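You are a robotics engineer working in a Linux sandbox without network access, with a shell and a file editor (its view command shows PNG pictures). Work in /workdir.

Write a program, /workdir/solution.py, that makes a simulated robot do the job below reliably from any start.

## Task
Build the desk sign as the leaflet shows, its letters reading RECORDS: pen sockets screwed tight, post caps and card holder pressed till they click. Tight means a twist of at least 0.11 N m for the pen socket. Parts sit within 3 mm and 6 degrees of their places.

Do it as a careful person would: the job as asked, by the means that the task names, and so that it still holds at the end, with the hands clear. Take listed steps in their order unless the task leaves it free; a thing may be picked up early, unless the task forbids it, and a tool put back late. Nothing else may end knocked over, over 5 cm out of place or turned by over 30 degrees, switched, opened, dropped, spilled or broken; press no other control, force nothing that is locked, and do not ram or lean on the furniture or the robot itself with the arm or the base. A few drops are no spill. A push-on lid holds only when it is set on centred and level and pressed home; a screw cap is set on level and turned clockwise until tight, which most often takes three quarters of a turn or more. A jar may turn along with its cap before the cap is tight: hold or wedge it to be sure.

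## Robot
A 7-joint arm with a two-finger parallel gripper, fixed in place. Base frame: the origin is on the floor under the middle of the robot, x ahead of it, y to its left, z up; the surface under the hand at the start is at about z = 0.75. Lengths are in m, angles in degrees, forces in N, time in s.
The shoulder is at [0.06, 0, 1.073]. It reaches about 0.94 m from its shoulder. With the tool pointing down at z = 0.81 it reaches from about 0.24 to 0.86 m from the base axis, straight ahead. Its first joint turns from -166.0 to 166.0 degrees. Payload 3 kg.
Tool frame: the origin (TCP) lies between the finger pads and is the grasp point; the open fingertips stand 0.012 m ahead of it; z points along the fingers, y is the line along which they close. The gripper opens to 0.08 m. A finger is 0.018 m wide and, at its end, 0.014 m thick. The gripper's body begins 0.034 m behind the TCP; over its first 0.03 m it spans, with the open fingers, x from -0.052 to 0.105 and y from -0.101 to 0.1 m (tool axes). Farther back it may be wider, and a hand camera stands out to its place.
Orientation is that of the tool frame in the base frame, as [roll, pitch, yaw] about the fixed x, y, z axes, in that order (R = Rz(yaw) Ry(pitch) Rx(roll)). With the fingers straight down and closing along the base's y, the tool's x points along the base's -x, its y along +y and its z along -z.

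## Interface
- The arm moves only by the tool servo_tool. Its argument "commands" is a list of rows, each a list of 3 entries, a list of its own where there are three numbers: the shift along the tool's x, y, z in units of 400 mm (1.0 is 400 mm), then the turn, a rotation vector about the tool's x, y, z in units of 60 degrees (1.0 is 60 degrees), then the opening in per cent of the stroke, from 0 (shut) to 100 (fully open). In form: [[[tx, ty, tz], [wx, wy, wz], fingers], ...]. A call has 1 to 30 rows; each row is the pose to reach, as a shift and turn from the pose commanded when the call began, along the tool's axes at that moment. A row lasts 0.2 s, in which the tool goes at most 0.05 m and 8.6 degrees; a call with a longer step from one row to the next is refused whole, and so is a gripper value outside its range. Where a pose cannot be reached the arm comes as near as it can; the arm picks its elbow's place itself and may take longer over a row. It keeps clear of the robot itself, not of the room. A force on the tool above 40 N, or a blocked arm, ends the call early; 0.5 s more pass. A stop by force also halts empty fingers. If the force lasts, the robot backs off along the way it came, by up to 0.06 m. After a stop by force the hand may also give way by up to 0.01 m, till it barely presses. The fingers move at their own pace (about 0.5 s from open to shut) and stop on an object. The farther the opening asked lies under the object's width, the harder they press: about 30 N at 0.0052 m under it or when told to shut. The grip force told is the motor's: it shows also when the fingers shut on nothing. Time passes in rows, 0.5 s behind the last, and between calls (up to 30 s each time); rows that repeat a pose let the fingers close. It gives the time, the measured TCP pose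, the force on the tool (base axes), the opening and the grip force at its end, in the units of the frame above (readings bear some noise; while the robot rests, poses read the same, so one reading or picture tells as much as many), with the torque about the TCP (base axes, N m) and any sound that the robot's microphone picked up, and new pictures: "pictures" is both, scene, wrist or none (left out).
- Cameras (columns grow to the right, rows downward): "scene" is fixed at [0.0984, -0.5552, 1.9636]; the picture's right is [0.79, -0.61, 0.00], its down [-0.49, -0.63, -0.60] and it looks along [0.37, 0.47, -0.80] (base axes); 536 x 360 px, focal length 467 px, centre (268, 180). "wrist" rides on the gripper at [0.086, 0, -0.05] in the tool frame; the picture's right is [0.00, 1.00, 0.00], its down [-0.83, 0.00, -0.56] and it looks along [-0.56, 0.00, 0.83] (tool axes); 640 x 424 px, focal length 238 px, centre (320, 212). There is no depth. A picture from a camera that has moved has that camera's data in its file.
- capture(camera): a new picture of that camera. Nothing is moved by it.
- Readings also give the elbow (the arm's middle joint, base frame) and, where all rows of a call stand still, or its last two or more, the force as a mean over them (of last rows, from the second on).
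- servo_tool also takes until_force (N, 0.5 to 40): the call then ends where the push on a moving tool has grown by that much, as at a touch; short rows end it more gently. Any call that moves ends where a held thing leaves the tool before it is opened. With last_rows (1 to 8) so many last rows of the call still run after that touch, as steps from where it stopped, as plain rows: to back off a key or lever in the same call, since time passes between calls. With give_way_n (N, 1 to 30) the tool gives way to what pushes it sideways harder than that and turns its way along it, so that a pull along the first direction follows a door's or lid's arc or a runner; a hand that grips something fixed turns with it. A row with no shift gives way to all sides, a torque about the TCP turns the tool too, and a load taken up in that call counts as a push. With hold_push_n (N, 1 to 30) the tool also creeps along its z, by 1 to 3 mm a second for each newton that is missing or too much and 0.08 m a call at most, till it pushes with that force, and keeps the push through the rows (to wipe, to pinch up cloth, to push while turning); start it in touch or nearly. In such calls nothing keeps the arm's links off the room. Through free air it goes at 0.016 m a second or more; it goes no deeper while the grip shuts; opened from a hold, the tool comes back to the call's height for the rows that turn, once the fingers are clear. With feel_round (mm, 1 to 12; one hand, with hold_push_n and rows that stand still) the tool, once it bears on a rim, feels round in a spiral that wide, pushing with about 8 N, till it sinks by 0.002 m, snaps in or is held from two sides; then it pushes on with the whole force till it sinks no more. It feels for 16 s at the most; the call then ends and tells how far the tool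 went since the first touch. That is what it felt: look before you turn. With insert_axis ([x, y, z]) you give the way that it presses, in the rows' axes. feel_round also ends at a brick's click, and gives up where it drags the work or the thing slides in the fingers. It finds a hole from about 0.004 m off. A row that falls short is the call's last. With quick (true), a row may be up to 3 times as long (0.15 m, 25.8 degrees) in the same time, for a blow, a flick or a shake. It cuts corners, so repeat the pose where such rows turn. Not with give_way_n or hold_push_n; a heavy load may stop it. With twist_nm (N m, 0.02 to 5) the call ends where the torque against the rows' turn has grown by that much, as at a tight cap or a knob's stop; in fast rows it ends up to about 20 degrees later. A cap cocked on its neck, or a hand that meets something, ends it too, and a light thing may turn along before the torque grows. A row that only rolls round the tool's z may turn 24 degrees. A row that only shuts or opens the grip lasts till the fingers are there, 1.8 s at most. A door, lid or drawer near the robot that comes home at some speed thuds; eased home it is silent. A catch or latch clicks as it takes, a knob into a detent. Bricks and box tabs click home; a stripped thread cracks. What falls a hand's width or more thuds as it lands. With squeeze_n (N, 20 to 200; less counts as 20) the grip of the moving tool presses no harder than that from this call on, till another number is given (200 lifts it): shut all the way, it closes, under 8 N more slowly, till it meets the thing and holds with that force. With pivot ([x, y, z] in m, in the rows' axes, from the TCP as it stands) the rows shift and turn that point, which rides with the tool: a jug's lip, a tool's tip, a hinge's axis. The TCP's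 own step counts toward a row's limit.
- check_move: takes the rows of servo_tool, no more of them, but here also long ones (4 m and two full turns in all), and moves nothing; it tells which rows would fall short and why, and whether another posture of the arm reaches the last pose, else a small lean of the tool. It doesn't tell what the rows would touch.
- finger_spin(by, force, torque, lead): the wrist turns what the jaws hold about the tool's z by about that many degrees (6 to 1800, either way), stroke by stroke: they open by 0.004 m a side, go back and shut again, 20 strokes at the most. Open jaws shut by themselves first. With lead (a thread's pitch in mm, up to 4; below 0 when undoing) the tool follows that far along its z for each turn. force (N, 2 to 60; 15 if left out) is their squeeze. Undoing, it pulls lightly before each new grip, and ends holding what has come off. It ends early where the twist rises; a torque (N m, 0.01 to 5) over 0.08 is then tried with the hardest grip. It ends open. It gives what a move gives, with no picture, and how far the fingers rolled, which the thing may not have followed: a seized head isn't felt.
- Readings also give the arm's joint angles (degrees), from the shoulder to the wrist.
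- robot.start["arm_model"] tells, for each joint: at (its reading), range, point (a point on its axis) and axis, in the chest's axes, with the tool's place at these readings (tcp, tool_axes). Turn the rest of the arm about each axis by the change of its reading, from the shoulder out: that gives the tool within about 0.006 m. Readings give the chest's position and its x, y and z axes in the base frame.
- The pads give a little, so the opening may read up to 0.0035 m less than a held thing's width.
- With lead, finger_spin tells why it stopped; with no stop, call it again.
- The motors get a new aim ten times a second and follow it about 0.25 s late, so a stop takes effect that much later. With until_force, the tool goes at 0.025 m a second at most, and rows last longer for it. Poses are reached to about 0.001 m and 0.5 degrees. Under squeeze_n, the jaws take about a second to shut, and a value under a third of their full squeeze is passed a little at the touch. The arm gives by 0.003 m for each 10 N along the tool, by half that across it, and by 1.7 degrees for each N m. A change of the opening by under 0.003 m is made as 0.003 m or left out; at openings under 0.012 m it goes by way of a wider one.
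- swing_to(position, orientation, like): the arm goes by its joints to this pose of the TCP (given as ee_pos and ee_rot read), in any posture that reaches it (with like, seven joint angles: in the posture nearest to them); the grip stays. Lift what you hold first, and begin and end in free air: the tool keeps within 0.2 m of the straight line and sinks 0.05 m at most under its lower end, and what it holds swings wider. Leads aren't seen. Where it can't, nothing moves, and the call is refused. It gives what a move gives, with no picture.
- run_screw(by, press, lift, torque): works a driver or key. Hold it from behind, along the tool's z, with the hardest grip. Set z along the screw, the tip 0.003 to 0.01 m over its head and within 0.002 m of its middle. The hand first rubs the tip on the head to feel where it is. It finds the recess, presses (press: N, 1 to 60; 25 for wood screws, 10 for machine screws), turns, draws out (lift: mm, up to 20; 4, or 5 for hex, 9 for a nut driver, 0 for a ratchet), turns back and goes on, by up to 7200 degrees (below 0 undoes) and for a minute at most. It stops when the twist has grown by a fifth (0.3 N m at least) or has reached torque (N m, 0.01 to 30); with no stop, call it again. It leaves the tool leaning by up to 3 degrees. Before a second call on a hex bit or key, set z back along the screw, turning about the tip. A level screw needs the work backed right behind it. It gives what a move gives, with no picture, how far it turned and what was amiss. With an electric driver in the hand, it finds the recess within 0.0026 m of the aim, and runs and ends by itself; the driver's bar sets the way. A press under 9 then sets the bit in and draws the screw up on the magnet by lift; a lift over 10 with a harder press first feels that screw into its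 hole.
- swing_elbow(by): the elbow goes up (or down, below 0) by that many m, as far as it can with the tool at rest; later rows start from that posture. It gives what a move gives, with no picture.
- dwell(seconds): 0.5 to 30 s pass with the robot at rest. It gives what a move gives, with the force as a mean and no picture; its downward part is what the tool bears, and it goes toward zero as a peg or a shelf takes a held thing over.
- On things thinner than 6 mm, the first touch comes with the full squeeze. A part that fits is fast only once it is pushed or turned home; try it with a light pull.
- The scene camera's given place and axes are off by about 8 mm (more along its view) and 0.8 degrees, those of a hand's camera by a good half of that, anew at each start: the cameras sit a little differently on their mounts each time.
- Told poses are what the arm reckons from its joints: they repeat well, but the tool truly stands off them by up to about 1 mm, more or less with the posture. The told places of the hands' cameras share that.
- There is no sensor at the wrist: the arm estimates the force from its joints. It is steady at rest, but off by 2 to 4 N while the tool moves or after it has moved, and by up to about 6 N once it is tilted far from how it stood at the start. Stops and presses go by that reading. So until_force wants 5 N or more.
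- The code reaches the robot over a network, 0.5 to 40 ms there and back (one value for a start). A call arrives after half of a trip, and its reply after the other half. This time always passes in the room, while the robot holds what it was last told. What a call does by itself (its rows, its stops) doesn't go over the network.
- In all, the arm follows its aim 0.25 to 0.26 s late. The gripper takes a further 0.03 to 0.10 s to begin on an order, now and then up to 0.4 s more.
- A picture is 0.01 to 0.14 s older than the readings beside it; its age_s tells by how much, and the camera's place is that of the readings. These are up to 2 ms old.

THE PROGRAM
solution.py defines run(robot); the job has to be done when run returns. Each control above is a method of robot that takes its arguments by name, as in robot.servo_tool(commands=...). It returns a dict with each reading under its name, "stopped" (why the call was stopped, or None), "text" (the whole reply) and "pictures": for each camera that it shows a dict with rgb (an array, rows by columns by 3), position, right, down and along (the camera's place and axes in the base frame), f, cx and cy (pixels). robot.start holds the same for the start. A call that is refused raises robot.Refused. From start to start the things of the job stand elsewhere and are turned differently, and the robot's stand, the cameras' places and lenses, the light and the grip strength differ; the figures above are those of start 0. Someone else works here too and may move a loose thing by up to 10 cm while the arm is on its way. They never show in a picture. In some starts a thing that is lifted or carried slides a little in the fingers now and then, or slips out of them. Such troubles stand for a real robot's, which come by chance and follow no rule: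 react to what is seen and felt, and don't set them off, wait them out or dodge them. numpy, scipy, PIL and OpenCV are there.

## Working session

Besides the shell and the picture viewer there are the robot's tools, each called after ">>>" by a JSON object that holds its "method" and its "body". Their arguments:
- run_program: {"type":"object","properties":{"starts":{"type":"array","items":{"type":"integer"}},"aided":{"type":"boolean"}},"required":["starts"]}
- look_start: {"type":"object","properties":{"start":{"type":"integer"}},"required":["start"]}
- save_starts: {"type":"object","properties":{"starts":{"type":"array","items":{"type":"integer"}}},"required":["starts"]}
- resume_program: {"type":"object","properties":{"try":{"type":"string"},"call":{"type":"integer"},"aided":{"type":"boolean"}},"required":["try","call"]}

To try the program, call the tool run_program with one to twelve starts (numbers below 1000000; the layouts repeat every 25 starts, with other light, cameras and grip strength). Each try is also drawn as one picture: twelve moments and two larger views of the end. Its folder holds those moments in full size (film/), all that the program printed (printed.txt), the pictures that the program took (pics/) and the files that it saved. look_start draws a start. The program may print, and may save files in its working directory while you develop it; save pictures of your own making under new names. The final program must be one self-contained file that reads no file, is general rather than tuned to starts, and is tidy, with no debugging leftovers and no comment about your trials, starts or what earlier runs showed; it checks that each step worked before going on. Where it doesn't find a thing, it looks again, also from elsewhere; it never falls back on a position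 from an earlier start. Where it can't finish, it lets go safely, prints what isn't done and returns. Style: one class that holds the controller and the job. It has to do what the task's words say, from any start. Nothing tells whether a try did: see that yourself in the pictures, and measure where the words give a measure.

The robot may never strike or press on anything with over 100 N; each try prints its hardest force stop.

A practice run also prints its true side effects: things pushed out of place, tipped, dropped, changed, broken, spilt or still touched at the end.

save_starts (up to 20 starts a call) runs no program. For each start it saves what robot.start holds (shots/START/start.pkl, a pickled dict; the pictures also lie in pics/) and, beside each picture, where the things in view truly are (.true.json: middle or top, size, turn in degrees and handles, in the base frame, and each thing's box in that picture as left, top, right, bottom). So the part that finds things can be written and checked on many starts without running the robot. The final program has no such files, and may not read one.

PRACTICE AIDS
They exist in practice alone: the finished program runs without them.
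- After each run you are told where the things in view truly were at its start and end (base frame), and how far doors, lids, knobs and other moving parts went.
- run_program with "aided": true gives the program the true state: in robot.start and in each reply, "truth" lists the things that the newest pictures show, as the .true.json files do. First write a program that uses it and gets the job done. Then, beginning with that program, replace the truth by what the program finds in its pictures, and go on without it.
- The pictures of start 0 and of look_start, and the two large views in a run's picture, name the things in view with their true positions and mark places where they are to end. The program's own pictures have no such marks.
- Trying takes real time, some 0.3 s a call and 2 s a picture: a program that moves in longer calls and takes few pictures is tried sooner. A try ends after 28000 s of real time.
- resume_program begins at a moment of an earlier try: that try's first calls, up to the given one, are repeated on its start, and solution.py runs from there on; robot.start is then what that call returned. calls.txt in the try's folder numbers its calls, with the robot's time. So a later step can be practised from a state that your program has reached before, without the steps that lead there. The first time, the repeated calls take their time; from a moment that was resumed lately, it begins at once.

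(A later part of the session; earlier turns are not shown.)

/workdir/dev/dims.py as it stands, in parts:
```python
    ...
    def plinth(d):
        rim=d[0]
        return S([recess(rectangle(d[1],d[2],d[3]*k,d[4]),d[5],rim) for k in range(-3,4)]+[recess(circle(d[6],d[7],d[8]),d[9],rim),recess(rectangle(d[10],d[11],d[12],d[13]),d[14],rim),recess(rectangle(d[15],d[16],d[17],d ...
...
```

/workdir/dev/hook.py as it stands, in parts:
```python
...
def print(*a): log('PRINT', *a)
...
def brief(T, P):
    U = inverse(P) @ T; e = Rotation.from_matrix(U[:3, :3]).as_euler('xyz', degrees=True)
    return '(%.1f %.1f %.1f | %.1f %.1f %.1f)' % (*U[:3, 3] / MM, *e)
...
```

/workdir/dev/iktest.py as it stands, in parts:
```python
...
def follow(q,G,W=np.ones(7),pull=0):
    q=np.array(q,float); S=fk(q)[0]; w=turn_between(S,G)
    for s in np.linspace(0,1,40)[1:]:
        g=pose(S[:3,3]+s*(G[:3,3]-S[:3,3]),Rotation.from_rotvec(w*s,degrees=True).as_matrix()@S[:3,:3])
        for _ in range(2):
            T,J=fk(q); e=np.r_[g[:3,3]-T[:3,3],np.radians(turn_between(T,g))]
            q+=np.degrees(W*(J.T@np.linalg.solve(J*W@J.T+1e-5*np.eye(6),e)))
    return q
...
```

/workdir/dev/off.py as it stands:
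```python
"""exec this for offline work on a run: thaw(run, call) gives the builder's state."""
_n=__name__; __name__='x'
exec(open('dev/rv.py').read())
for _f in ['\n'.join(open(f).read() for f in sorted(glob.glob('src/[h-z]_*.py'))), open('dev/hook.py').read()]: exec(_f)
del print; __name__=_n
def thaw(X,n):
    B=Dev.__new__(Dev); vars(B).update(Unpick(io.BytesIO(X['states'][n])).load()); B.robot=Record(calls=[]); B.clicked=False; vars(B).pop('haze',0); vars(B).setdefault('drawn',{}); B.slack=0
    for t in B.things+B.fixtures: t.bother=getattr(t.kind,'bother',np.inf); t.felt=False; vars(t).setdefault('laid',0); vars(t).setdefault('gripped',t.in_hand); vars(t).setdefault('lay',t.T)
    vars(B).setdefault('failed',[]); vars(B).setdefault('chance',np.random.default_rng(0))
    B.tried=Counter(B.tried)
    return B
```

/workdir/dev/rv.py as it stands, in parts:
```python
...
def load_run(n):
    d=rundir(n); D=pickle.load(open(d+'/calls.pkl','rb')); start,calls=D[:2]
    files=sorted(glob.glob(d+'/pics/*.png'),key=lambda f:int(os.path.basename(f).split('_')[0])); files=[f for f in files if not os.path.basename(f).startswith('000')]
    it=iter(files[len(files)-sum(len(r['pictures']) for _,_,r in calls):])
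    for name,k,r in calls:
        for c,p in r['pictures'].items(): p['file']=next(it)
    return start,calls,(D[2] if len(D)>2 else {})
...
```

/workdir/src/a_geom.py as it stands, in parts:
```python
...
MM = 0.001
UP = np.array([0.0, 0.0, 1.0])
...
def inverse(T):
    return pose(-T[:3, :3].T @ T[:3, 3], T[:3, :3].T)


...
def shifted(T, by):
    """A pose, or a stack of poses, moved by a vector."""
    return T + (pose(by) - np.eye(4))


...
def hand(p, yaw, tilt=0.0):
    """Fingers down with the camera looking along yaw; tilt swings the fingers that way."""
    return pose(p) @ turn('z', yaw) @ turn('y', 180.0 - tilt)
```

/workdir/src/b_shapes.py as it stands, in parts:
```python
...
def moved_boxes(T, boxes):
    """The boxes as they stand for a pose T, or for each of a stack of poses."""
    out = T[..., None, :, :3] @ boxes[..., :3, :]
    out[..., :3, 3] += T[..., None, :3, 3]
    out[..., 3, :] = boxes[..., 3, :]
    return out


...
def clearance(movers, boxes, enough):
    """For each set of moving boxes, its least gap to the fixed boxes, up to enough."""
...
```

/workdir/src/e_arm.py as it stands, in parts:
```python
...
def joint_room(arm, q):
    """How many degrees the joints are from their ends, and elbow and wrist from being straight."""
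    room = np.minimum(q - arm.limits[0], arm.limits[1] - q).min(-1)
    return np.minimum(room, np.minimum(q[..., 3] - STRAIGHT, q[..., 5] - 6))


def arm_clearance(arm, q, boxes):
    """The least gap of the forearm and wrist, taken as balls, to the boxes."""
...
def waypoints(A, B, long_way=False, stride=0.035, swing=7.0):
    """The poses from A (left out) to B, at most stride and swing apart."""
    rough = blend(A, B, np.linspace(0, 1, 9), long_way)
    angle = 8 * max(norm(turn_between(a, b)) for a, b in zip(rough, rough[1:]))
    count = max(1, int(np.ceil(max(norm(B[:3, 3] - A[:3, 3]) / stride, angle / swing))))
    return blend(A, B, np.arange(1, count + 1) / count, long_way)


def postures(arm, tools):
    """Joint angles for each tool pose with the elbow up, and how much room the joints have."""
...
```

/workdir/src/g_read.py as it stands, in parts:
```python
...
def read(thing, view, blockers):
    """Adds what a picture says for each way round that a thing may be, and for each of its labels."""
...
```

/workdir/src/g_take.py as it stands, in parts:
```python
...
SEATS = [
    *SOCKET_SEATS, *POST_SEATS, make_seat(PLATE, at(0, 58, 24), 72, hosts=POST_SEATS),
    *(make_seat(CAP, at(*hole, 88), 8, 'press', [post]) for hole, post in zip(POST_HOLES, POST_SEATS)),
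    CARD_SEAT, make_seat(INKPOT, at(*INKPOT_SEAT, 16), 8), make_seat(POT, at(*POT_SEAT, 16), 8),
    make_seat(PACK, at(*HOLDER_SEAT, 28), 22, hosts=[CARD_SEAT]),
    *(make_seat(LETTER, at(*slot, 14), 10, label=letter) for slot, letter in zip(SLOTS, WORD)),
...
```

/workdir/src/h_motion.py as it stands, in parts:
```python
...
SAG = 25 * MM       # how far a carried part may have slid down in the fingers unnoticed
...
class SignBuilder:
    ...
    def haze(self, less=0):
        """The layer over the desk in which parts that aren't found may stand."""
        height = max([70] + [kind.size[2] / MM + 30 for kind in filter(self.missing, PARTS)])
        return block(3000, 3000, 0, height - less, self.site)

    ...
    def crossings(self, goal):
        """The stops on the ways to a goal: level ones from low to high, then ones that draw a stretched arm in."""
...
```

```bash
cd /workdir && sed -n '276,300p;376,470p' runs/041_start134/log.txt | cut -c1-200
```

```text
  TAKE #464 letter R (-350.9 -71.1 8.0 | 0.0 0.0 0.5) tool (-350.9 -71.1 45.0 | 180.0 0.0 -89.5) open 32 cost 0.6 home cpu 65
   refit #467 letter 0.84 (-355.4 -70.6 8.0 | 0.0 0.0 0.9) [-4.5 0.5 -0.0 | 0.0 -0.0 0.4] [8.4 1.6]
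     #469 servo_ until_for=9 z 44.8 F [0.4, 0.7, -0.9] gap 39.9  
   refit #470 letter 0.79 (-355.2 -71.2 8.0 | 0.0 0.0 0.3) [0.3 -0.6 0.0 | 0.0 -0.0 -0.6] [10.3  1.9]
  OVER #473
     #474 servo_  z 144.4 F [2.8, -0.7, 0.9] gap 0.0 row 4: the held thing left the tool 
  FORGET #474 letter (-343.3 -71.3 107.4 | 0.0 0.3 0.3)
PRINT the letter slipped out
STEP #476 11 letter R
   follow #484 plinth 0.68 [-0.0 -0.4 -0.0 | 0.0 -0.0 0.1]
   follow #484 tray 0.78 [-4.5 0.5 -0.0 | -0.0 0.0 -0.0]
   follow #484 tray 0.00 [0.0 0.0 0.0 | 0.0 0.0 0.0]
  FOUND #484 letter 0.91 (-375.5 -113.9 22.0 | 90.0 0.0 144.8)
  SEEK #484 letter 1 -> 0
   refit #487 letter 0.90 (-249.3 157.8 8.0 | 90.0 0.0 165.6) [0.3 -0.0 0.0 | 0.0 -0.0 -0.3] [ 0.  -0.4]
   refit #490 letter 1.00 (-249.2 157.6 8.0 | 90.0 0.0 165.4) [0.1 -0.3 -0.0 | -0.0 0.0 -0.2] [ 0.  -0.4]
   refit #492 letter 0.79 (-249.4 157.4 8.0 | 90.0 0.0 165.1) [-0.1 -0.1 0.0 | 0.0 0.0 -0.3] [ 0.  -0.4]
  FORGET #492 letter (-249.4 157.4 8.0 | 90.0 0.0 165.1)
PRINT no letter reads R
STEP #494 11 letter R
   follow #501 plinth 0.64 [0.0 -0.3 -0.0 | 0.0 -0.0 -0.3]
   follow #501 tray 0.83 [0.3 0.3 -0.0 | -0.0 -0.0 -0.1]
   follow #501 tray 0.00 [0.0 0.0 0.0 | 0.0 0.0 0.0]
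  FOUND #501 letter 0.83 (-249.1 157.5 8.0 | 90.0 0.0 165.7)
  SEEK #501 letter 1 -> 0
   refit #607 letter 0.83 (-249.5 157.7 8.0 | 90.0 0.0 165.0) [-0.0 0.3 0.0 | 0.0 0.0 -0.4] [ 0.  -0.5]
  SLIDE #607 letter (-249.5 157.7 8.0 | 90.0 0.0 165.0) by [-39. -10.  -0.] tool (-247.9 167.9 30.4 | -180.0 20.0 -90.0) cost 20.3
   refit #611 letter 0.89 (-249.8 158.0 8.0 | 90.0 0.0 164.9) [-0.3 0.3 0.0 | 0.0 -0.0 -0.1] [ 0.  -0.9]
     #613 servo_ until_for=5 z 31.6 F [0.4, 0.7, 1.3] gap 0.0 row 19: touch 
     #614 servo_ hold_push=7 z 31.5 F [-0.3, 0.9, 7.1] gap 0.0  
     #615 servo_ hold_push=7 z 31.6 F [1.6, 0.0, 7.8] gap 0.0  
   refit #618 letter 0.91 (-288.3 146.7 8.0 | 90.0 0.0 165.0) [0.2 -0.9 0.0 | 0.0 -0.0 0.1] [ 0.  -1.3]
PRINT no letter reads R
STEP #620 15 letter R
   refit #623 letter 1.00 (-288.3 146.2 8.0 | 90.0 0.0 165.2) [-0.1 -0.5 -0.0 | -0.0 -0.0 0.3] [ 0.  -1.3]
   refit #626 letter 0.91 (-288.3 146.4 8.0 | 90.0 0.0 165.1) [-0.0 0.2 0.0 | 0.0 0.0 -0.2] [ 0.  -1.7]
   refit #629 letter 0.90 (-287.9 146.2 8.0 | 90.0 0.0 164.9) [0.5 -0.2 -0.0 | -0.0 0.0 -0.2] [ 0.4 -1.7]
  FORGET #629 letter (-287.9 146.2 8.0 | 90.0 0.0 164.9)
PRINT no letter reads R
STEP #631 15 letter R
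   follow #637 plinth 0.69 [-0.3 0.4 -0.0 | 0.0 -0.0 0.3]
   follow #637 tray 0.86 [0.0 0.0 -0.0 | 0.0 0.0 -0.0]
   follow #637 tray 0.00 [0.0 0.0 0.0 | 0.0 0.0 0.0]
  FOUND #637 letter 0.86 (-287.9 146.4 8.0 | 90.0 0.0 165.1)
  SEEK #637 letter 1 -> 0
   refit #640 letter 1.00 (-288.1 146.3 8.0 | 90.0 0.0 165.2) [-0.3 -0.1 0.0 | 0.0 -0.0 0.1] [ 0.  -0.1]
   refit #644 letter 0.90 (-288.2 146.7 8.0 | 90.0 0.0 164.9) [-0.0 0.4 0.0 | 0.0 0.0 -0.2] [ 0.  -0.5]
   refit #648 letter 0.79 (-288.3 146.1 8.0 | 90.0 0.0 164.7) [0.0 -0.6 -0.0 | -0.0 0.0 -0.2] [ 0.6 -0.5]
  TAKE #648 letter None (-288.3 146.1 8.0 | 90.0 0.0 164.7) tool (-284.6 159.6 16.0 | -180.0 0.0 -105.3) open 32 cost 12.2 aside cpu 80
   refit #652 letter 0.91 (-288.1 146.1 8.0 | 90.0 0.0 165.3) [-0.0 -0.0 0.0 | 0.0 0.0 0.6] [ 0.6 -0.9]
     #654 servo_ until_for=9 z 16.4 F [0.8, 1.5, -0.9] gap 39.9  
   refit #655 letter 0.92 (-288.1 145.7 8.0 | 90.0 0.0 165.5) [-0.1 -0.3 0.0 | 0.0 -0.0 0.2] [ 0.6 -0.9]
     #660 servo_ until_for=9 z 40.0 F [1.6, 0.4, -0.9] gap 25.2 row 7: touch 
   hold #662 0.92 [-0.1 0.2 -24.0 | -0.1 0.4 -0.0]
     #663 servo_ until_for=9 z 39.8 F [1.8, 0.5, -1.0] gap 25.2 row 6: touch 
     #664 servo_ until_for=6 z 39.8 F [2.2, 0.9, -0.3] gap 25.2 row 6: touch 
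   refit #667 letter 0.97 (-127.7 -130.8 8.0 | 90.0 0.0 158.5) [0.5 -11.0 0.0 | 0.0 0.0 -6.5] [ 0.6 -1.6]
PRINT no letter reads R
STEP #669 15 letter R
   refit #672 letter 1.00 (-127.9 -130.8 8.0 | 90.0 0.0 158.3) [-0.2 -0.1 -0.0 | 0.0 0.0 -0.2] [ 0.6 -1.6]
   refit #676 letter 0.93 (-127.4 -130.3 8.0 | 90.0 0.0 158.2) [0.6 0.5 0.0 | 0.0 -0.0 -0.1] [ 0.6 -1.6]
   refit #679 letter 0.97 (-127.9 -130.9 8.0 | 90.0 0.0 158.2) [-0.6 -0.5 -0.0 | 0.0 0.0 -0.0] [ 0.6 -1.9]
  FORGET #679 letter (-127.9 -130.9 8.0 | 90.0 0.0 158.2)
PRINT no letter reads R
STEP #681 15 letter R
   follow #688 plinth 0.71 [-0.4 -0.6 -0.0 | 0.0 -0.0 -0.2]
   follow #688 tray 0.92 [-0.6 -0.2 -0.0 | -0.0 0.0 0.0]
   follow #688 tray 0.71 [-1.0 -0.1 0.0 | -0.0 -0.0 0.3]
  FOUND #688 letter 0.88 (-127.7 -130.6 8.0 | 90.0 0.0 158.5)
  SEEK #688 letter 1 -> 0
   refit #691 letter 1.00 (-127.7 -130.7 8.0 | 90.0 0.0 158.4) [0.0 -0.1 -0.0 | -0.0 0.0 -0.1] [ 0.  -0.1]
   refit #695 letter 0.94 (-127.4 -130.5 8.0 | 90.0 0.0 158.6) [0.2 0.2 0.0 | 0.0 -0.0 0.3] [ 0.  -0.1]
   refit #698 letter 0.97 (-128.0 -130.7 8.0 | 90.0 0.0 158.2) [-0.4 -0.3 0.0 | 0.0 0.0 -0.4] [ 0.  -0.4]
  TAKE #698 letter None (-128.0 -130.7 8.0 | 90.0 0.0 158.2) tool (-119.8 -110.3 20.0 | -180.0 0.0 -111.8) open 32 cost 15.6 aside cpu 87
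   refit #700 letter 0.96 (-127.7 -130.8 8.0 | 90.0 0.0 158.3) [0.2 -0.0 -0.0 | -0.0 0.0 0.1] [ 0.  -0.8]
     #702 servo_ until_for=9 z 20.0 F [2.3, -0.4, -0.5] gap 39.9  
   refit #703 letter 0.87 (-127.6 -130.9 8.0 | 90.0 0.0 158.3) [0.1 -0.1 0.0 | 0.0 0.0 -0.0] [ 0.  -1.1]
     #708 servo_ until_for=9 z 43.9 F [1.9, -0.1, -1.1] gap 25.2 row 6: touch 
   hold #710 0.88 [0.0 0.0 -23.7 | -0.1 -0.3 0.1]
     #711 servo_ until_for=9 z 43.8 F [2.2, 1.6, 0.0] gap 25.2 row 6: touch 
     #712 servo_ until_for=6 z 43.8 F [2.3, 1.6, 1.1] gap 25.2 row 4: touch 
   refit #715 letter 0.46 (118.9 -120.9 8.0 | 90.0 0.0 177.1) [0.3 0.6 0.0 | 0.0 -0.0 -2.8] [ 0.  -1.8]
PRINT no letter reads R
STEP #717 15 letter R
   refit #720 letter 0.61 (118.9 -116.9 8.0 | 90.0 0.0 175.0) [0.8 4.0 0.0 | 0.0 0.0 -2.1] [ 0.  -1.8]
   refit #723 letter 0.39 (118.7 -117.7 8.0 | 90.0 0.0 175.8) [-0.5 -0.8 -0.0 | -0.0 0.0 0.8] [ 0.  -2.2]
   refit #726 letter 0.65 (122.0 -116.0 8.0 | 90.0 0.0 -178.5) [1.1 1.7 0.0 | -0.0 -0.0 5.8] [ 0.  -2.2]
  FORGET #726 letter (122.0 -116.0 8.0 | 90.0 0.0 -178.5)
PRINT no letter reads R
STEP #728 15 letter R
   follow #735 plinth 0.68 [0.8 -0.1 -0.0 | 0.0 -0.0 -0.0]
   follow #735 tray 0.00 [0.0 0.0 0.0 | 0.0 0.0 0.0]
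   follow #735 tray 0.87 [0.9 -0.5 0.0 | -0.0 -0.0 -0.4]
  FOUND #735 letter 0.56 (209.8 164.6 12.1 | 91.1 3.6 175.4)
  SEEK #735 letter 1 -> 0
   refit #738 letter 0.63 (209.6 164.9 12.1 | 91.1 3.6 174.2) [0.3 0.2 -0.0 | -0.0 -0.0 -1.3] [ 0.  -0.5]
   refit #741 letter 0.46 (212.6 174.4 12.1 | 91.1 3.6 167.0) [5.7 9.0 0.0 | 0.0 -0.0 -7.1] [ 0.  -0.8]
   refit #743 letter 0.39 (218.7 174.8 12.1 | 91.1 3.6 178.4) [1.7 1.0 0.0 | -0.0 0.0 11.4] [ 0.  -0.8]
  FORGET #743 letter (218.7 174.8 12.1 | 91.1 3.6 178.4)
PRINT no letter reads R
STEP #745 15 letter R
   follow #752 plinth 0.61 [0.2 0.8 0.0 | 0.0 -0.0 -0.2]
   follow #752 tray 0.00 [0.0 0.0 0.0 | 0.0 0.0 0.0]
   follow #752 tray 0.61 [-0.3 1.5 -0.0 | -0.0 0.0 0.0]
   follow #785 plinth 0.67 [-0.6 -0.5 -0.0 | 0.0 0.0 0.3]
   follow #785 tray 0.79 [0.3 -0.2 -0.0 | 0.0 0.0 0.0]
   follow #785 tray 0.60 [0.3 -0.7 -0.0 | 0.0 -0.0 0.0]
  FOUND #785 letter 0.88 (119.2 -112.0 4.4 | 45.1 -0.6 -179.8)
  SEEK #785 letter 1 -> 0
  TAKE #785 letter R (119.2 -112.0 4.4 | 45.1 -0.6 -179.8) tool (119.3 -95.4 23.8 | 179.4 -15.1 -89.6) open 32 cost 7.4 aside cpu 110
   refit #788 letter 0.89 (119.3 -112.5 4.4 | 45.1 -0.6 -179.6) [0.1 -0.5 0.0 | 0.0 0.0 0.1] [1.8 0. ]
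     #790 servo_ until_for=9 z 23.5 F [0.4, 0.6, -0.3] gap 34.9  
   refit #791 letter 0.99 (119.3 -112.2 4.4 | 45.1 -0.6 -179.7) [0.1 0.3 0.0 | 0.0 -0.0 -0.1] [1.8 0. ]
     #797 servo_ until_for=9 z 39.2 F [0.8, 1.7, -1.3] gap 26.0  
   hold #799 0.85 [-0.5 0.2 -0.4 | -0.1 -7.6 0.1]
     #800 servo_ until_for=9 z 39.4 F [-0.2, 2.6, 0.6] gap 26.0  
   hold #801 0.84 [0.1 0.1 0.2 | 0.0 1.5 -0.1]
     #802 servo_ until_for=9 z 30.6 F [0.9, 1.3, -0.2] gap 26.0  
     #803 servo_ until_for=6 z 26.1 F [0.6, 1.5, 0.4] gap 26.0 row 12: touch 
   refit #806 letter 0.98 (-402.4 -219.4 -0.0 | -0.0 -0.0 60.2) [-2.2 0.8 -0.0 | -0.0 -0.0 0.2] [3.1 0. ]
```

```bash
cd /workdir && sed -n '262,335p' runs/041_start138/log.txt | cut -c1-200; grep -n -B8 -A6 "no clear way" runs/041_start144/log.txt | cut -c1-200
```

```text
   follow #468 plinth 0.64 [0.2 -0.2 -0.0 | -0.0 -0.0 -0.0]
   refit #468 letter 0.93 (-118.8 -60.8 14.0 | -0.0 0.0 0.1) [0.1 -0.1 0.0 | -0.0 -0.0 0.3] [17.2  2.8]
   misfit 0.05
STEP #468 12 letter E
  TAKE #468 letter E (-323.0 156.4 -0.0 | 0.0 0.0 -98.7) tool (-323.0 156.4 37.0 | -180.0 0.0 -98.7) open 22 cost 2.5 home cpu 72
   refit #472 letter 0.88 (-323.1 155.3 -0.0 | 0.0 0.0 -98.8) [-0.0 -1.0 -0.0 | -0.0 0.0 -0.1] [6.7 0. ]
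     #474 servo_ until_for=9 z 36.4 F [0.0, 2.1, 0.2] gap 30.0  
   refit #475 letter 0.77 (-323.2 155.1 -0.0 | 0.0 0.0 -98.1) [-0.1 -0.2 -0.0 | -0.0 0.0 0.7] [7.7 0. ]
  OVER #478
     #481 servo_ until_for=9 z 74.7 F [1.1, 1.9, -0.7] gap 16.0  
   hold #482 0.93 [-0.1 0.1 -0.1 | 0.0 -1.6 -0.1]
   follow #482 plinth 0.56 [-0.0 -0.0 -0.0 | 0.0 -0.0 -0.0]
   seat [0.1 0.5 -0.0 | 0.0 -0.0 -0.0]
     #485 servo_ until_for=7 z 50.7 F [0.8, 0.6, 1.6] gap 16.0 row 12: touch 
   inserted #485 [0.1 0.0 0.4 | -0.0 0.2 -0.2]
   follow #488 plinth 0.65 [0.0 0.3 -0.0 | 0.0 -0.0 -0.0]
   refit #488 letter 0.98 (-78.4 -60.2 14.0 | -0.0 0.0 -0.5) [0.5 0.3 0.0 | -0.0 -0.0 -0.3] [11.3  0. ]
   misfit 0.20
STEP #488 13 letter C
  TAKE #488 letter C (-235.7 -189.2 -0.0 | -0.0 0.0 157.9) tool (-235.7 -189.2 41.0 | -180.0 -0.0 -22.1) open 22 cost 1.7 home cpu 72
   refit #491 letter 0.93 (-234.7 -189.2 -0.0 | -0.0 0.0 157.8) [1.0 0.0 0.0 | 0.0 0.0 -0.0] [7.5 3.1]
     #493 servo_ until_for=9 z 40.5 F [1.3, -0.1, 0.9] gap 30.0  
   refit #494 letter 0.85 (-235.2 -188.9 -0.0 | -0.0 0.0 158.1) [-0.5 0.3 -0.0 | -0.0 -0.0 0.2] [9.1 3.8]
  OVER #496
PRINT the arm has no clear way there
PRINT the arm has no clear way there
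STEP #497 13 letter C
  OVER #497
PRINT the arm has no clear way there
PRINT the arm has no clear way there
STEP #498 13 letter C
  OVER #498
PRINT the arm has no clear way there
PRINT the arm has no clear way there
STEP #499 13 letter C
  OVER #499
PRINT the arm has no clear way there
PRINT the arm has no clear way there
STEP #500 13 letter C
  OVER #500
PRINT the arm has no clear way there
PRINT the arm has no clear way there
STEP #501 13 letter C
  OVER #501
PRINT the arm has no clear way there
PRINT the arm has no clear way there
STEP #502 13 letter C
  OVER #502
PRINT the arm has no clear way there
     #506 servo_ until_for=9 z 54.6 F [0.5, 1.2, -1.2] gap 15.4  
   hold #507 0.96 [0.2 -0.0 0.4 | -0.0 -1.2 -0.0]
     #508 servo_ until_for=9 z 47.4 F [1.2, 0.5, -0.2] gap 15.4  
     #509 servo_ until_for=6 z 40.9 F [0.2, -0.7, 1.2] gap 15.4 row 14: touch 
   refit #512 letter 0.97 (-399.5 -220.1 0.0 | -0.0 0.0 164.3) [0.3 -0.0 0.0 | 0.0 0.0 -0.7] [11.9  4.6]
STEP #512 13 letter C
  TAKE #512 letter C (-399.5 -220.1 0.0 | -0.0 0.0 164.3) tool (-399.5 -220.1 41.0 | -180.0 -0.0 -15.7) open 22 cost 1.1 home cpu 187
   refit #514 letter 0.93 (-399.2 -220.2 0.0 | -0.0 0.0 164.3) [0.3 -0.2 0.0 | 0.0 0.0 0.1] [13.8  5.4]
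     #516 servo_ until_for=9 z 41.3 F [0.7, -0.3, -0.6] gap 30.2  
   refit #517 letter 0.84 (-399.0 -220.1 0.0 | -0.0 -0.0 164.4) [0.3 0.1 0.0 | -0.0 0.0 0.1] [15.2  6.3]
  OVER #519
     #524 servo_ until_for=9 z 79.7 F [0.0, -0.4, -1.1] gap 15.4  
   hold #525 0.87 [-0.1 0.0 -0.1 | 0.1 1.0 -0.0]
   follow #525 plinth 0.55 [0.2 -0.1 -0.0 | -0.0 -0.0 -0.2]
   seat [0.0 0.0 0.0 | 0.0 0.0 0.0]
     #528 servo_ until_for=7 z 55.5 F [1.4, 0.6, 0.4] gap 15.4 row 11: touch 
   inserted #528 [-0.6 0.4 0.3 | 0.1 -0.2 -0.1]
   follow #531 plinth 0.57 [-0.3 -0.1 -0.0 | -0.0 -0.0 0.1]
   refit #531 letter 0.80 (-39.3 -60.3 14.0 | -0.0 0.0 -0.0) [-0.3 0.4 0.0 | 0.0 -0.0 0.4] [17.8  8. ]
   misfit 0.17
STEP #531 14 letter O
  TAKE #531 letter O (-415.0 -69.8 8.0 | 0.0 0.0 -0.5) tool (-415.0 -69.8 53.0 | -180.0 0.0 -0.5) open 22 cost 0.9 home cpu 188
   refit #535 letter 0.89 (-414.3 -69.5 8.0 | 0.0 0.0 -0.1) [0.7 0.3 0.0 | -0.0 -0.0 0.4] [7.4 6.6]
     #537 servo_ until_for=9 z 52.3 F [1.1, -0.4, 1.3] gap 30.2  
   refit #538 letter 0.82 (-413.8 -69.5 8.0 | 0.0 0.0 -0.5) [0.5 -0.1 0.0 | -0.0 0.0 -0.4] [8.8 8. ]
207-     #381 servo_ until_for=7 z 41.6 F [0.8, -1.4, 1.2] gap 50.0 row 9: touch 
208-   inserted #381 [-0.3 0.5 1.4 | 0.1 0.1 0.1]
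209-     #382 servo_ hold_push=30 z 40.0 F [-10.3, 0.7, 28.4] gap 50.0  {'heard': 'snap'}
210-STEP #385 8 inkpot  
211-  TAKE #394 inkpot None (97.1 -167.1 15.0 | -170.6 90.0 159.2) tool (114.8 -177.3 23.5 | -180.0 -45.0 149.8) open 29 cost 8.3 aside cpu 76
212-   refit #398 inkpot 0.60 (97.0 -166.4 15.0 | -170.5 90.0 158.5) [-0.2 0.3 -0.0 | 0.0 0.0 -0.8] 
213-     #400 servo_ until_for=9 z 23.2 F [-0.2, -4.0, 1.7] gap 37.2  
214-   refit #401 inkpot 0.58 (97.3 -166.3 15.0 | -164.2 90.0 164.6) [0.1 0.0 -0.0 | -0.0 0.0 -0.3] 
215:PRINT the arm has no clear way there
216-     #410 servo_ until_for=9 z 37.6 F [-0.1, -1.5, -0.5] gap 24.0  
217-   hold #411 0.63 [-0.0 -0.2 -0.4 | 0.1 2.0 -0.4]
218-     #412 servo_ until_for=9 z 29.4 F [-1.0, -2.0, -0.5] gap 24.0  
219-     #413 servo_ until_for=6 z 24.1 F [-0.3, -1.8, 1.4] gap 24.0 row 11: touch 
220-   refit #416 inkpot 0.64 (-400.7 -206.9 15.0 | 84.8 90.0 174.3) [0.0 -0.2 -0.0 | -0.0 0.0 -0.3] 
221-STEP #416 8 inkpot  
```

```bash
cd /workdir && cat > /tmp/o2.py <<'EOF'
exec(open('dev/off.py').read())
start,calls,X=load_run('041_start138')
print(sorted(X['states'])[-40:])
B=thaw(X,496); seat=SEATS[13]
print('joints',B.joints.round(0),'tool',brief(B.tool,B.site),B.tool[:3,3].round(3))
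print(B.arm.limits)
thing=B.held
goal=shifted(B.plinth.T@seat.T,(seat.depth+14*MM+SAG)*UP)@inverse(thing.in_hand)
for name,g in (('seat',goal),('front',B.site @ hand((0, -0.2, 0.25), 90))):
  print(name,brief(g,B.site),postures(B.arm,[g]))
  world, movers = B.world(), B.movers(); haze=B.haze()
  for k,(stops,long_way) in enumerate(itertools.product(B.crossings(g),(False,True))):
    legs = [(p, q, 2 * k == len(stops)) for k, (p, q) in enumerate(zip([B.tool, *stops], stops))]
    cl=min(clearance(moved_boxes(waypoints(p,q,long_way and main,.015),movers),np.vstack([world,haze]) if main else world,.02).min() for p,q,main in legs[1:])
    path = [T for p, q, main in legs if not np.allclose(p, q, atol=1e-4) for T in waypoints(p, q, long_way and main)]
    trail, miss = follow(B.arm, [B.joints], np.array([*path, *waypoints(stops[-1], g)])[:, None])
    room=joint_room(B.arm,trail[:,0])
    if k%8<2 or k>80: print(k,long_way,'h %.0f cl %.0f miss %.3f room %.1f'%((stops[1][2,3]-.75)*1000,cl*1000,miss[0],room.min()),trail[room.argmin(),0].round(0),'arm %.0f'%(1000*arm_clearance(B.arm,trail[:,0],world).min()))
EOF
python /tmp/o2.py
```

```text
[502, 512, 519, 525, 531, 541, 545, 553, 562, 566, 572, 581, 586, 594, 604, 609, 615, 627, 631, 641, 650, 654, 664, 673, 676, 686, 695, 699, 708, 717, 720, 730, 740, 744, 753, 763, 765, 774, 784, 787]
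joints [-102.  -22.  136.  147.   43.   22.  -72.] tool (-234.6 -189.8 54.2 | 179.9 -0.0 -22.1) [0.445 0.195 0.804]
[[-164.  -99. -164.    6. -164.  -33. -209.]
 [ 164.   99.  164.  174.  164.  179.  119.]]
seat (-39.5 -60.6 103.6 | -180.0 -0.0 179.7) (array([[4.90433328e-03, 1.58537234e+01, 3.22805717e-03, 1.34688820e+02,
        1.13150065e-03, 2.94627888e+01, 9.01966383e+01]]), array([23.4627888]))
0 False h 104 cl -7 miss 0.000 room 18.4 [-96. -18. 129. 148.  35.  24. -66.] arm 138
1 True h 104 cl -7 miss 0.000 room -71.1 [-154.  -18.  155.  134.   15.   30. -280.] arm 138
8 False h 134 cl 20 miss 0.001 room 18.6 [-96. -17. 129. 148.  35.  25. -66.] arm 138
9 True h 134 cl 20 miss 0.001 room -76.4 [-143.  -20.  144.  134.   22.   32. -285.] arm 138
16 False h 164 cl 20 miss 0.021 room 18.6 [-95. -17. 128. 148.  34.  25. -66.] arm 138
17 True h 164 cl 20 miss 0.021 room -18.5 [ -80.   57.   85.  129.  -65.   67. -228.] arm 138
24 False h 194 cl 20 miss 0.066 room 19.2 [-93. -16. 126. 149.  32.  25. -64.] arm 138
25 True h 194 cl 20 miss 0.066 room -19.3 [ -82.   57.   90.  128.  -63.   71. -228.] arm 138
32 False h 254 cl 20 miss 0.053 room 19.1 [-94. -16. 126. 149.  32.  25. -64.] arm 138
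33 True h 254 cl 20 miss 0.053 room -17.2 [ -82.   68.  100.  125.  -66.   85. -226.] arm 138
40 False h 344 cl 20 miss 0.016 room 19.0 [-94. -16. 127. 149.  33.  25. -64.] arm 138
41 True h 344 cl 20 miss 0.016 room -16.1 [ -78.   73.  112.  117.  -64.  100. -225.] arm 138
48 False h 200 cl 20 miss 0.009 room 18.9 [-95. -17. 127. 149.  33.  25. -65.] arm 138
49 True h 200 cl 20 miss 0.009 room -18.2 [ -82.   61.   92.  128.  -65.   74. -227.] arm 138
56 False h 200 cl 14 miss 0.009 room 18.9 [-95. -17. 127. 149.  33.  25. -65.] arm 138
57 True h 200 cl 14 miss 0.009 room -18.2 [ -82.   61.   92.  128.  -65.   74. -227.] arm 138
64 False h 200 cl 20 miss 0.006 room 18.1 [-97. -19. 131. 148.  37.  24. -67.] arm 138
65 True h 200 cl 20 miss 0.006 room -18.3 [ -82.   61.   92.  128.  -65.   74. -227.] arm 138
72 False h 200 cl 20 miss 0.005 room 18.8 [-95. -17. 128. 149.  34.  25. -65.] arm 138
73 True h 200 cl 20 miss 0.005 room -17.6 [ -82.   63.   92.  127.  -67.   76. -227.] arm 138
80 False h 200 cl 14 miss 0.005 room 18.8 [-95. -17. 128. 149.  34.  25. -65.] arm 138
81 True h 200 cl 14 miss 0.005 room -17.6 [ -82.   63.   92.  127.  -67.   76. -227.] arm 138
82 False h 300 cl 14 miss 0.008 room 18.9 [-95. -17. 127. 149.  33.  25. -65.] arm 138
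83 True h 300 cl 14 miss 0.008 room -16.9 [ -81.   70.  106.  121.  -64.   93. -226.] arm 138
front (0.0 -200.0 250.0 | -180.0 0.0 -90.0) (array([[-6.02674551e+00, -2.44730516e+01,  6.91714554e-03,
         1.55155662e+02,  7.30798377e-03,  4.93177065e+01,
        -6.09024282e+00]]), array([18.84433789]))
0 False h 250 cl 20 miss 0.029 room 19.1 [-94. -16. 126. 149.  32.  25. -64.] arm 178
1 True h 250 cl 20 miss 0.029 room -103.1 [-101.   92.  112.  148.  -72.  103. -312.] arm 178
8 False h 280 cl 20 miss 0.018 room 19.0 [-94. -16. 127. 149.  32.  25. -64.] arm 177
9 True h 280 cl 20 miss 0.018 room -101.5 [ -99.   98.  113.  147.  -75.  109. -311.] arm 177
16 False h 310 cl 20 miss 0.013 room 19.0 [-94. -16. 127. 149.  33.  25. -64.] arm 177
17 True h 310 cl 20 miss 0.013 room -100.2 [ -96.  105.  114.  147.  -77.  115. -309.] arm 177
24 False h 340 cl 20 miss 0.010 room 19.0 [-94. -16. 127. 149.  33.  25. -65.] arm 177
25 True h 340 cl 20 miss 0.010 room -99.0 [ -93.  111.  116.  147.  -80.  122. -308.] arm 144
32 False h 400 cl 20 miss 0.081 room 19.2 [-93. -16. 126. 149.  32.  25. -64.] arm 179
33 True h 400 cl 20 miss 0.081 room -97.5 [ -85.  123.  121.  146.  -85.  134. -306.] arm 87
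40 False h 490 cl 20 miss 0.066 room 19.1 [-94. -16. 126. 149.  32.  25. -64.] arm 178
41 True h 490 cl 20 miss 0.066 room -97.6 [ -68.  140.  135.  146.  -95.  153. -307.] arm 19
48 False h 200 cl 20 miss 0.009 room 17.5 [-129.   31.  123.  156.  -36.   47.   17.] arm 175
49 True h 200 cl 20 miss 0.009 room -107.1 [-103.   78.  123.  141.  -56.  100. -316.] arm 175
56 False h 200 cl 20 miss 0.009 room 17.5 [-129.   31.  123.  156.  -36.   47.   17.] arm 175
57 True h 200 cl 20 miss 0.009 room -106.3 [-106.   81.  112.  148.  -67.   93. -315.] arm 175
64 False h 200 cl 20 miss 0.006 room 17.5 [-129.   31.  123.  156.  -36.   47.   17.] arm 167
65 True h 200 cl 20 miss 0.006 room -106.7 [-105.   80.  117.  145.  -62.   96. -316.] arm 167
72 False h 200 cl 20 miss 0.005 room 17.7 [-128.   32.  122.  156.  -37.   48.   18.] arm 175
73 True h 200 cl 20 miss 0.005 room -106.7 [-103.   79.  123.  140.  -57.  101. -316.] arm 175
80 False h 200 cl 20 miss 0.005 room 17.7 [-128.   32.  122.  156.  -37.   48.   18.] arm 175
81 True h 200 cl 20 miss 0.005 room -106.0 [-106.   82.  112.  148.  -67.   94. -315.] arm 175
82 False h 300 cl 20 miss 0.008 room 18.9 [-95. -17. 127. 149.  33.  25. -65.] arm 176
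83 True h 300 cl 20 miss 0.008 room -100.7 [ -97.  102.  114.  147.  -76.  113. -310.] arm 176
```

```bash
cd /workdir && paste <(cut -c1-40 runs/040_start135/calls.txt) <(cut -c1-40 runs/041_start135/calls.txt) | sed -n '55,135p'; sed -n '1,40p' runs/041_start135/log.txt | cut -c1-200
```

```text
55 90.0 s capture	55 96.3 s servo_tool
56 101.9 s servo_tool	56 100.6 s servo_tool
57 103.2 s servo_tool	57 102.3 s servo_tool
58 104.1 s servo_tool	58 106.8 s servo_tool
59 108.3 s servo_tool	59 107.7 s servo_tool
60 110.0 s servo_tool	60 109.0 s servo_tool
61 114.5 s servo_tool	61 111.2 s servo_tool
62 115.4 s servo_tool	62 111.2 s capture
63 116.7 s servo_tool	63 117.0 s servo_tool
64 118.8 s servo_tool	64 118.6 s servo_tool
65 118.8 s capture	65 118.6 s capture
66 124.3 s servo_tool	66 119.5 s servo_tool
67 125.8 s servo_tool	67 124.3 s servo_tool
68 125.8 s capture	68 126.0 s servo_tool
69 126.8 s servo_tool	69 127.9 s servo_tool
70 128.0 s servo_tool	70 128.8 s servo_tool
71 129.0 s servo_tool	71 130.1 s servo_tool
72 130.1 s servo_tool	72 130.1 s capture
73 131.0 s servo_tool	73 138.7 s servo_tool
74 132.3 s servo_tool	74 143.9 s servo_tool
75 135.1 s servo_tool	75 145.0 s servo_tool
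76 135.1 s capture	76 146.9 s servo_tool
77 137.6 s servo_tool	77 146.9 s capture
78 137.6 s capture	78 147.9 s servo_tool
79 139.4 s servo_tool	79 149.4 s servo_tool
80 140.5 s swing_elbow	80 149.4 s capture
81 140.5 s capture	81 150.4 s servo_tool
82 146.9 s servo_tool	82 151.5 s servo_tool
83 150.2 s servo_tool	83 152.6 s servo_tool
84 151.3 s servo_tool	84 157.9 s servo_tool
85 151.3 s capture	85 161.0 s servo_tool
86 156.6 s servo_tool	86 162.3 s servo_tool
87 159.1 s servo_tool	87 164.2 s servo_tool
88 160.0 s servo_tool	88 165.1 s servo_tool
89 160.0 s capture	89 165.1 s capture
90 168.5 s servo_tool	90 166.3 s servo_tool
91 173.6 s servo_tool	91 169.3 s servo_tool
92 176.7 s servo_tool	92 170.4 s servo_tool
93 178.1 s servo_tool	93 171.9 s servo_tool
94 178.1 s capture	94 171.9 s capture
95 179.1 s servo_tool	95 174.7 s servo_tool
96 180.6 s servo_tool	96 176.1 s swing_elbow
97 184.1 s servo_tool	97 177.0 s servo_tool
98 184.9 s servo_tool	98 177.0 s capture
99 186.2 s servo_tool	99 178.0 s servo_tool
100 186.2 s capture	100 179.5 s servo_tool
101 192.9 s servo_tool	101 179.5 s capture
102 198.0 s servo_tool	102 180.4 s servo_tool
103 201.0 s servo_tool	103 181.5 s servo_tool
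104 202.3 s servo_tool	104 182.6 s servo_tool
105 202.3 s capture	105 187.8 s servo_tool
106 207.6 s servo_tool	106 190.9 s servo_tool
107 210.5 s servo_tool	107 191.8 s servo_tool
108 211.6 s swing_elbow	108 193.7 s servo_tool
109 212.5 s servo_tool	109 193.7 s capture
110 212.5 s capture	110 195.1 s servo_tool
111 219.4 s servo_tool	111 197.0 s servo_tool
112 220.5 s servo_tool	112 197.9 s servo_tool
113 220.5 s capture	113 199.6 s servo_tool
114 221.5 s servo_tool	114 199.6 s capture
115 223.2 s servo_tool	115 204.6 s servo_tool
116 223.2 s capture	116 205.5 s servo_tool
117 224.1 s servo_tool	117 205.5 s capture
118 225.2 s servo_tool	118 206.5 s servo_tool
119 226.3 s servo_tool	119 209.2 s servo_tool
120 230.3 s servo_tool	120 209.2 s capture
121 231.7 s servo_tool	121 210.1 s servo_tool
122 233.6 s servo_tool	122 211.2 s servo_tool
123 233.6 s capture	123 212.3 s servo_tool
124 234.9 s servo_tool	124 216.1 s servo_tool
125 237.3 s servo_tool	125 217.2 s servo_tool
126 238.2 s servo_tool	126 219.1 s servo_tool
127 239.7 s servo_tool	127 219.1 s capture
128 239.7 s capture	128 220.1 s servo_tool
129 243.4 s servo_tool	129 221.0 s servo_tool
130 244.3 s servo_tool	130 222.9 s servo_tool
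131 244.3 s capture	131 223.8 s servo_tool
132 245.3 s servo_tool	132 225.3 s servo_tool
133 246.8 s servo_tool	133 293.8 s finger_spin
134 246.8 s capture	134 326.6 s finger_spin
135 247.8 s servo_tool	135 328.5 s servo_tool
SURVEY #48 plinth [ 0.635  -0.1401  0.75  ] -90.07 d pack:0.85 letter:0.80 letter:0.77  plate:0.74 ed pen:0.71 letter:0.70 post:0.69 post:0.69 ue pen:0.58 letter:0.86 letter:0.85 letter:0.83 letter:0.
STEP #48 0 pen socket  
   refit #51 pen socket 0.65 (262.4 172.1 10.9 | 90.0 -0.0 -152.0) [-0.1 0.2 0.0 | 0.0 0.0 -0.9] [ 0.4 -0.8]
  SLIDE #51 tray (325.0 15.4 -0.0 | -0.0 -0.0 -0.0) by [   0. -120.    0.] tool (305.0 -4.6 26.0 | -180.0 -0.0 -119.9) cost 25.6
     #56 servo_ until_for=5 z 26.4 F [1.0, -0.2, 0.3] gap 80.0 row 19: touch 
     #57 servo_ hold_push=22 z 26.3 F [-6.6, 4.3, 22.7] gap 79.8  
     #58 servo_ hold_push=22 z 26.4 F [4.0, -0.2, 20.9] gap 80.0  
   follow #62 tray 0.55 [1.2 18.2 -0.0 | -0.0 0.0 0.4]
STEP #62 0 pen socket  
  SLIDE #62 pen socket (262.4 172.1 10.9 | 90.0 -0.0 -152.0) by [ 19. -35.   0.] tool (251.1 193.8 36.8 | 180.0 35.0 -89.9) cost 19.5
   refit #65 pen socket 0.53 (262.4 172.5 10.9 | 90.0 -0.0 -152.0) [0.0 0.5 -0.0 | -0.0 -0.0 -0.0] [ 0.7 -1.5]
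     #67 servo_ until_for=5 z 37.5 F [0.0, 0.5, 0.0] gap 0.0 row 21: touch 
     #68 servo_ hold_push=7 z 37.4 F [0.1, 2.0, 6.3] gap 0.0  
     #69 servo_ hold_push=7 z 37.6 F [1.9, 1.0, 6.9] gap 0.0  
   refit #72 pen socket 0.63 (271.6 148.0 10.9 | 90.0 -0.0 -159.2) [-6.9 12.0 -0.0 | -0.0 -0.0 -7.2] [ 1.2 -2.2]
STEP #72 0 pen socket  
  TAKE #72 pen socket   (271.6 148.0 10.9 | 90.0 -0.0 -159.2) tool (268.0 157.3 21.3 | -180.0 -30.0 110.8) open 28 cost 13.0 aside cpu 35
   refit #77 pen socket 0.63 (272.3 148.5 10.9 | 90.0 -0.0 -158.2) [0.3 0.3 -0.0 | -0.0 -0.0 1.0] [ 1.2 -2.2]
     #79 servo_ until_for=9 z 21.0 F [-1.8, -0.9, 1.3] gap 33.0  
   refit #80 pen socket 0.51 (272.5 148.1 10.9 | 90.0 -0.0 -158.9) [0.6 -0.2 -0.0 | -0.0 -0.0 -0.7] [ 1.3 -2.3]
     #87 servo_ until_for=9 z 35.8 F [0.8, 0.5, 0.8] gap 22.5  
   hold #89 0.70 [-0.0 0.0 -0.1 | 0.0 -1.8 -0.1]
     #90 servo_ until_for=9 z 26.4 F [0.7, 0.4, 0.6] gap 22.5  
     #91 servo_ until_for=6 z 20.9 F [-0.3, 0.5, 1.7] gap 22.5 row 13: touch 
   refit #94 pen socket 0.62 (302.9 -243.5 10.9 | 90.0 0.0 44.2) [0.0 -0.5 -0.0 | 0.0 0.0 -0.9] [ 1.3 -2.3]
STEP #94 0 pen socket  
  TAKE #94 pen socket   (302.9 -243.5 10.9 | 90.0 0.0 44.2) tool (329.4 -270.8 21.3 | 180.0 30.0 -45.8) open 28 cost 6.9 aside cpu 39
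   refit #98 pen socket 0.58 (303.4 -242.4 10.9 | 90.0 0.0 43.7) [0.4 0.9 0.0 | -0.0 -0.0 -0.4] [ 1. -3.]
     #100 servo_ until_for=9 z 21.5 F [-0.2, -1.2, 1.0] gap 36.3  
   refit #101 pen socket 0.74 (304.6 -239.1 10.9 | 90.0 0.0 40.4) [0.2 2.4 -0.0 | -0.0 -0.0 -3.3] [ 0.7 -3.7]
     #108 servo_ until_for=9 z 51.1 F [-1.5, -0.4, -0.2] gap 21.8  
   hold #109 1.00 [4.6 -0.0 -3.6 | -0.1 -1.5 -0.1]
     #110 servo_ until_for=9 z 37.7 F [-2.2, 0.3, 0.6] gap 21.8  
     #111 servo_ until_for=6 z 36.4 F [-2.0, 0.2, 1.2] gap 21.8 row 7: touch 
   refit #114 pen socket 0.81 (360.7 -260.0 -0.0 | 0.0 -0.0 -164.9) [0.4 0.4 -0.0 | 0.0 -0.0 -0.0] [ 2.1 -5. ]
STEP #114 0 pen socket  
  TAKE #114 pen socket   (360.7 -260.0 -0.0 | 0.0 -0.0 -164.9) tool (360.7 -260.0 24.0 | -180.0 -0.0 -134.9) open 28 cost 0.0 home cpu 39
   refit #117 pen socket 0.60 (360.1 -259.8 -0.0 | 0.0 -0.0 -164.9) [-0.6 0.1 0.0 | 0.0 -0.0 0.0] [ 2.3 -5.4]
     #119 servo_ until_for=9 z 23.9 F [-0.8, 0.2, 1.8] gap 35.9  
   refit #120 pen socket 0.62 (359.8 -260.2 0.0 | -0.0 -0.0 -164.9) [-0.3 -0.4 0.0 | 0.0 0.0 0.0] [ 2.5 -5.8]
```

```bash
cd /workdir && ls && ls src dev runs | head -120 && wc -l src/*.py
```

```text
dev
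pics
runs
shots
solution.py
src
start0
v
dev:
ba.py
base.py
build.py
c1.py
cache_things.py
cat.py
cl.py
clr.py
coarse.py
col.py
col2.py
crop.py
d2.py
d3.py
d4.py
d5.py
d6.py
d7.py
d8.py
d9.py
data.py
dims.py
ed.py
ends.py
faces.py
fake.py
fin.py
handview.py
hook.py
iktest.py
lg.sh
meas.py
mont.py
o2.py
o3.py
off.py
orth.py
rv.py
savestate.py
se.py
slides.py
smoke.py
stats.py
survey_job.py
t1.py
t10.py
t11.py
t12.py
t13.py
t14.py
t15.py
t16.py
t17.py
t18.py
t19.py
t2.py
t20.py
t21.py
t22.py
t23.py
t24.py
t25.py
t26.py
t27.py
t28.py
t29.py
t3.py
t30.py
t31.py
t32.py
t33.py
t34.py
t35.py
t36.py
t37.py
t4.py
t40.py
t41.py
t42.py
t43.py
t44.py
t45.py
t46.py
t47.py
t48.py
t49.py
t5.py
t50.py
t51.py
t52.py
t53.py
t54.py
t55.py
t56.py
t57.py
t58.py
t59.py
t6.py
t60.py
t61.py
t62.py
t63.py
t64.py
t65.py
t66.py
t7.py
t8.py
t9.py
tri.py
u1.py
u2.py
u3.py
u4.py
u5.py
u6.py
u7.py
u8.py
watch.py
x1.py
    94 src/a_geom.py
   151 src/b_shapes.py
   127 src/c_parts.py
   217 src/d_vision.py
   132 src/e_arm.py
   205 src/f_find.py
   135 src/g_read.py
   232 src/g_take.py
   244 src/h_motion.py
   244 src/i_look.py
   726 src/j_job.py
  2507 total
```

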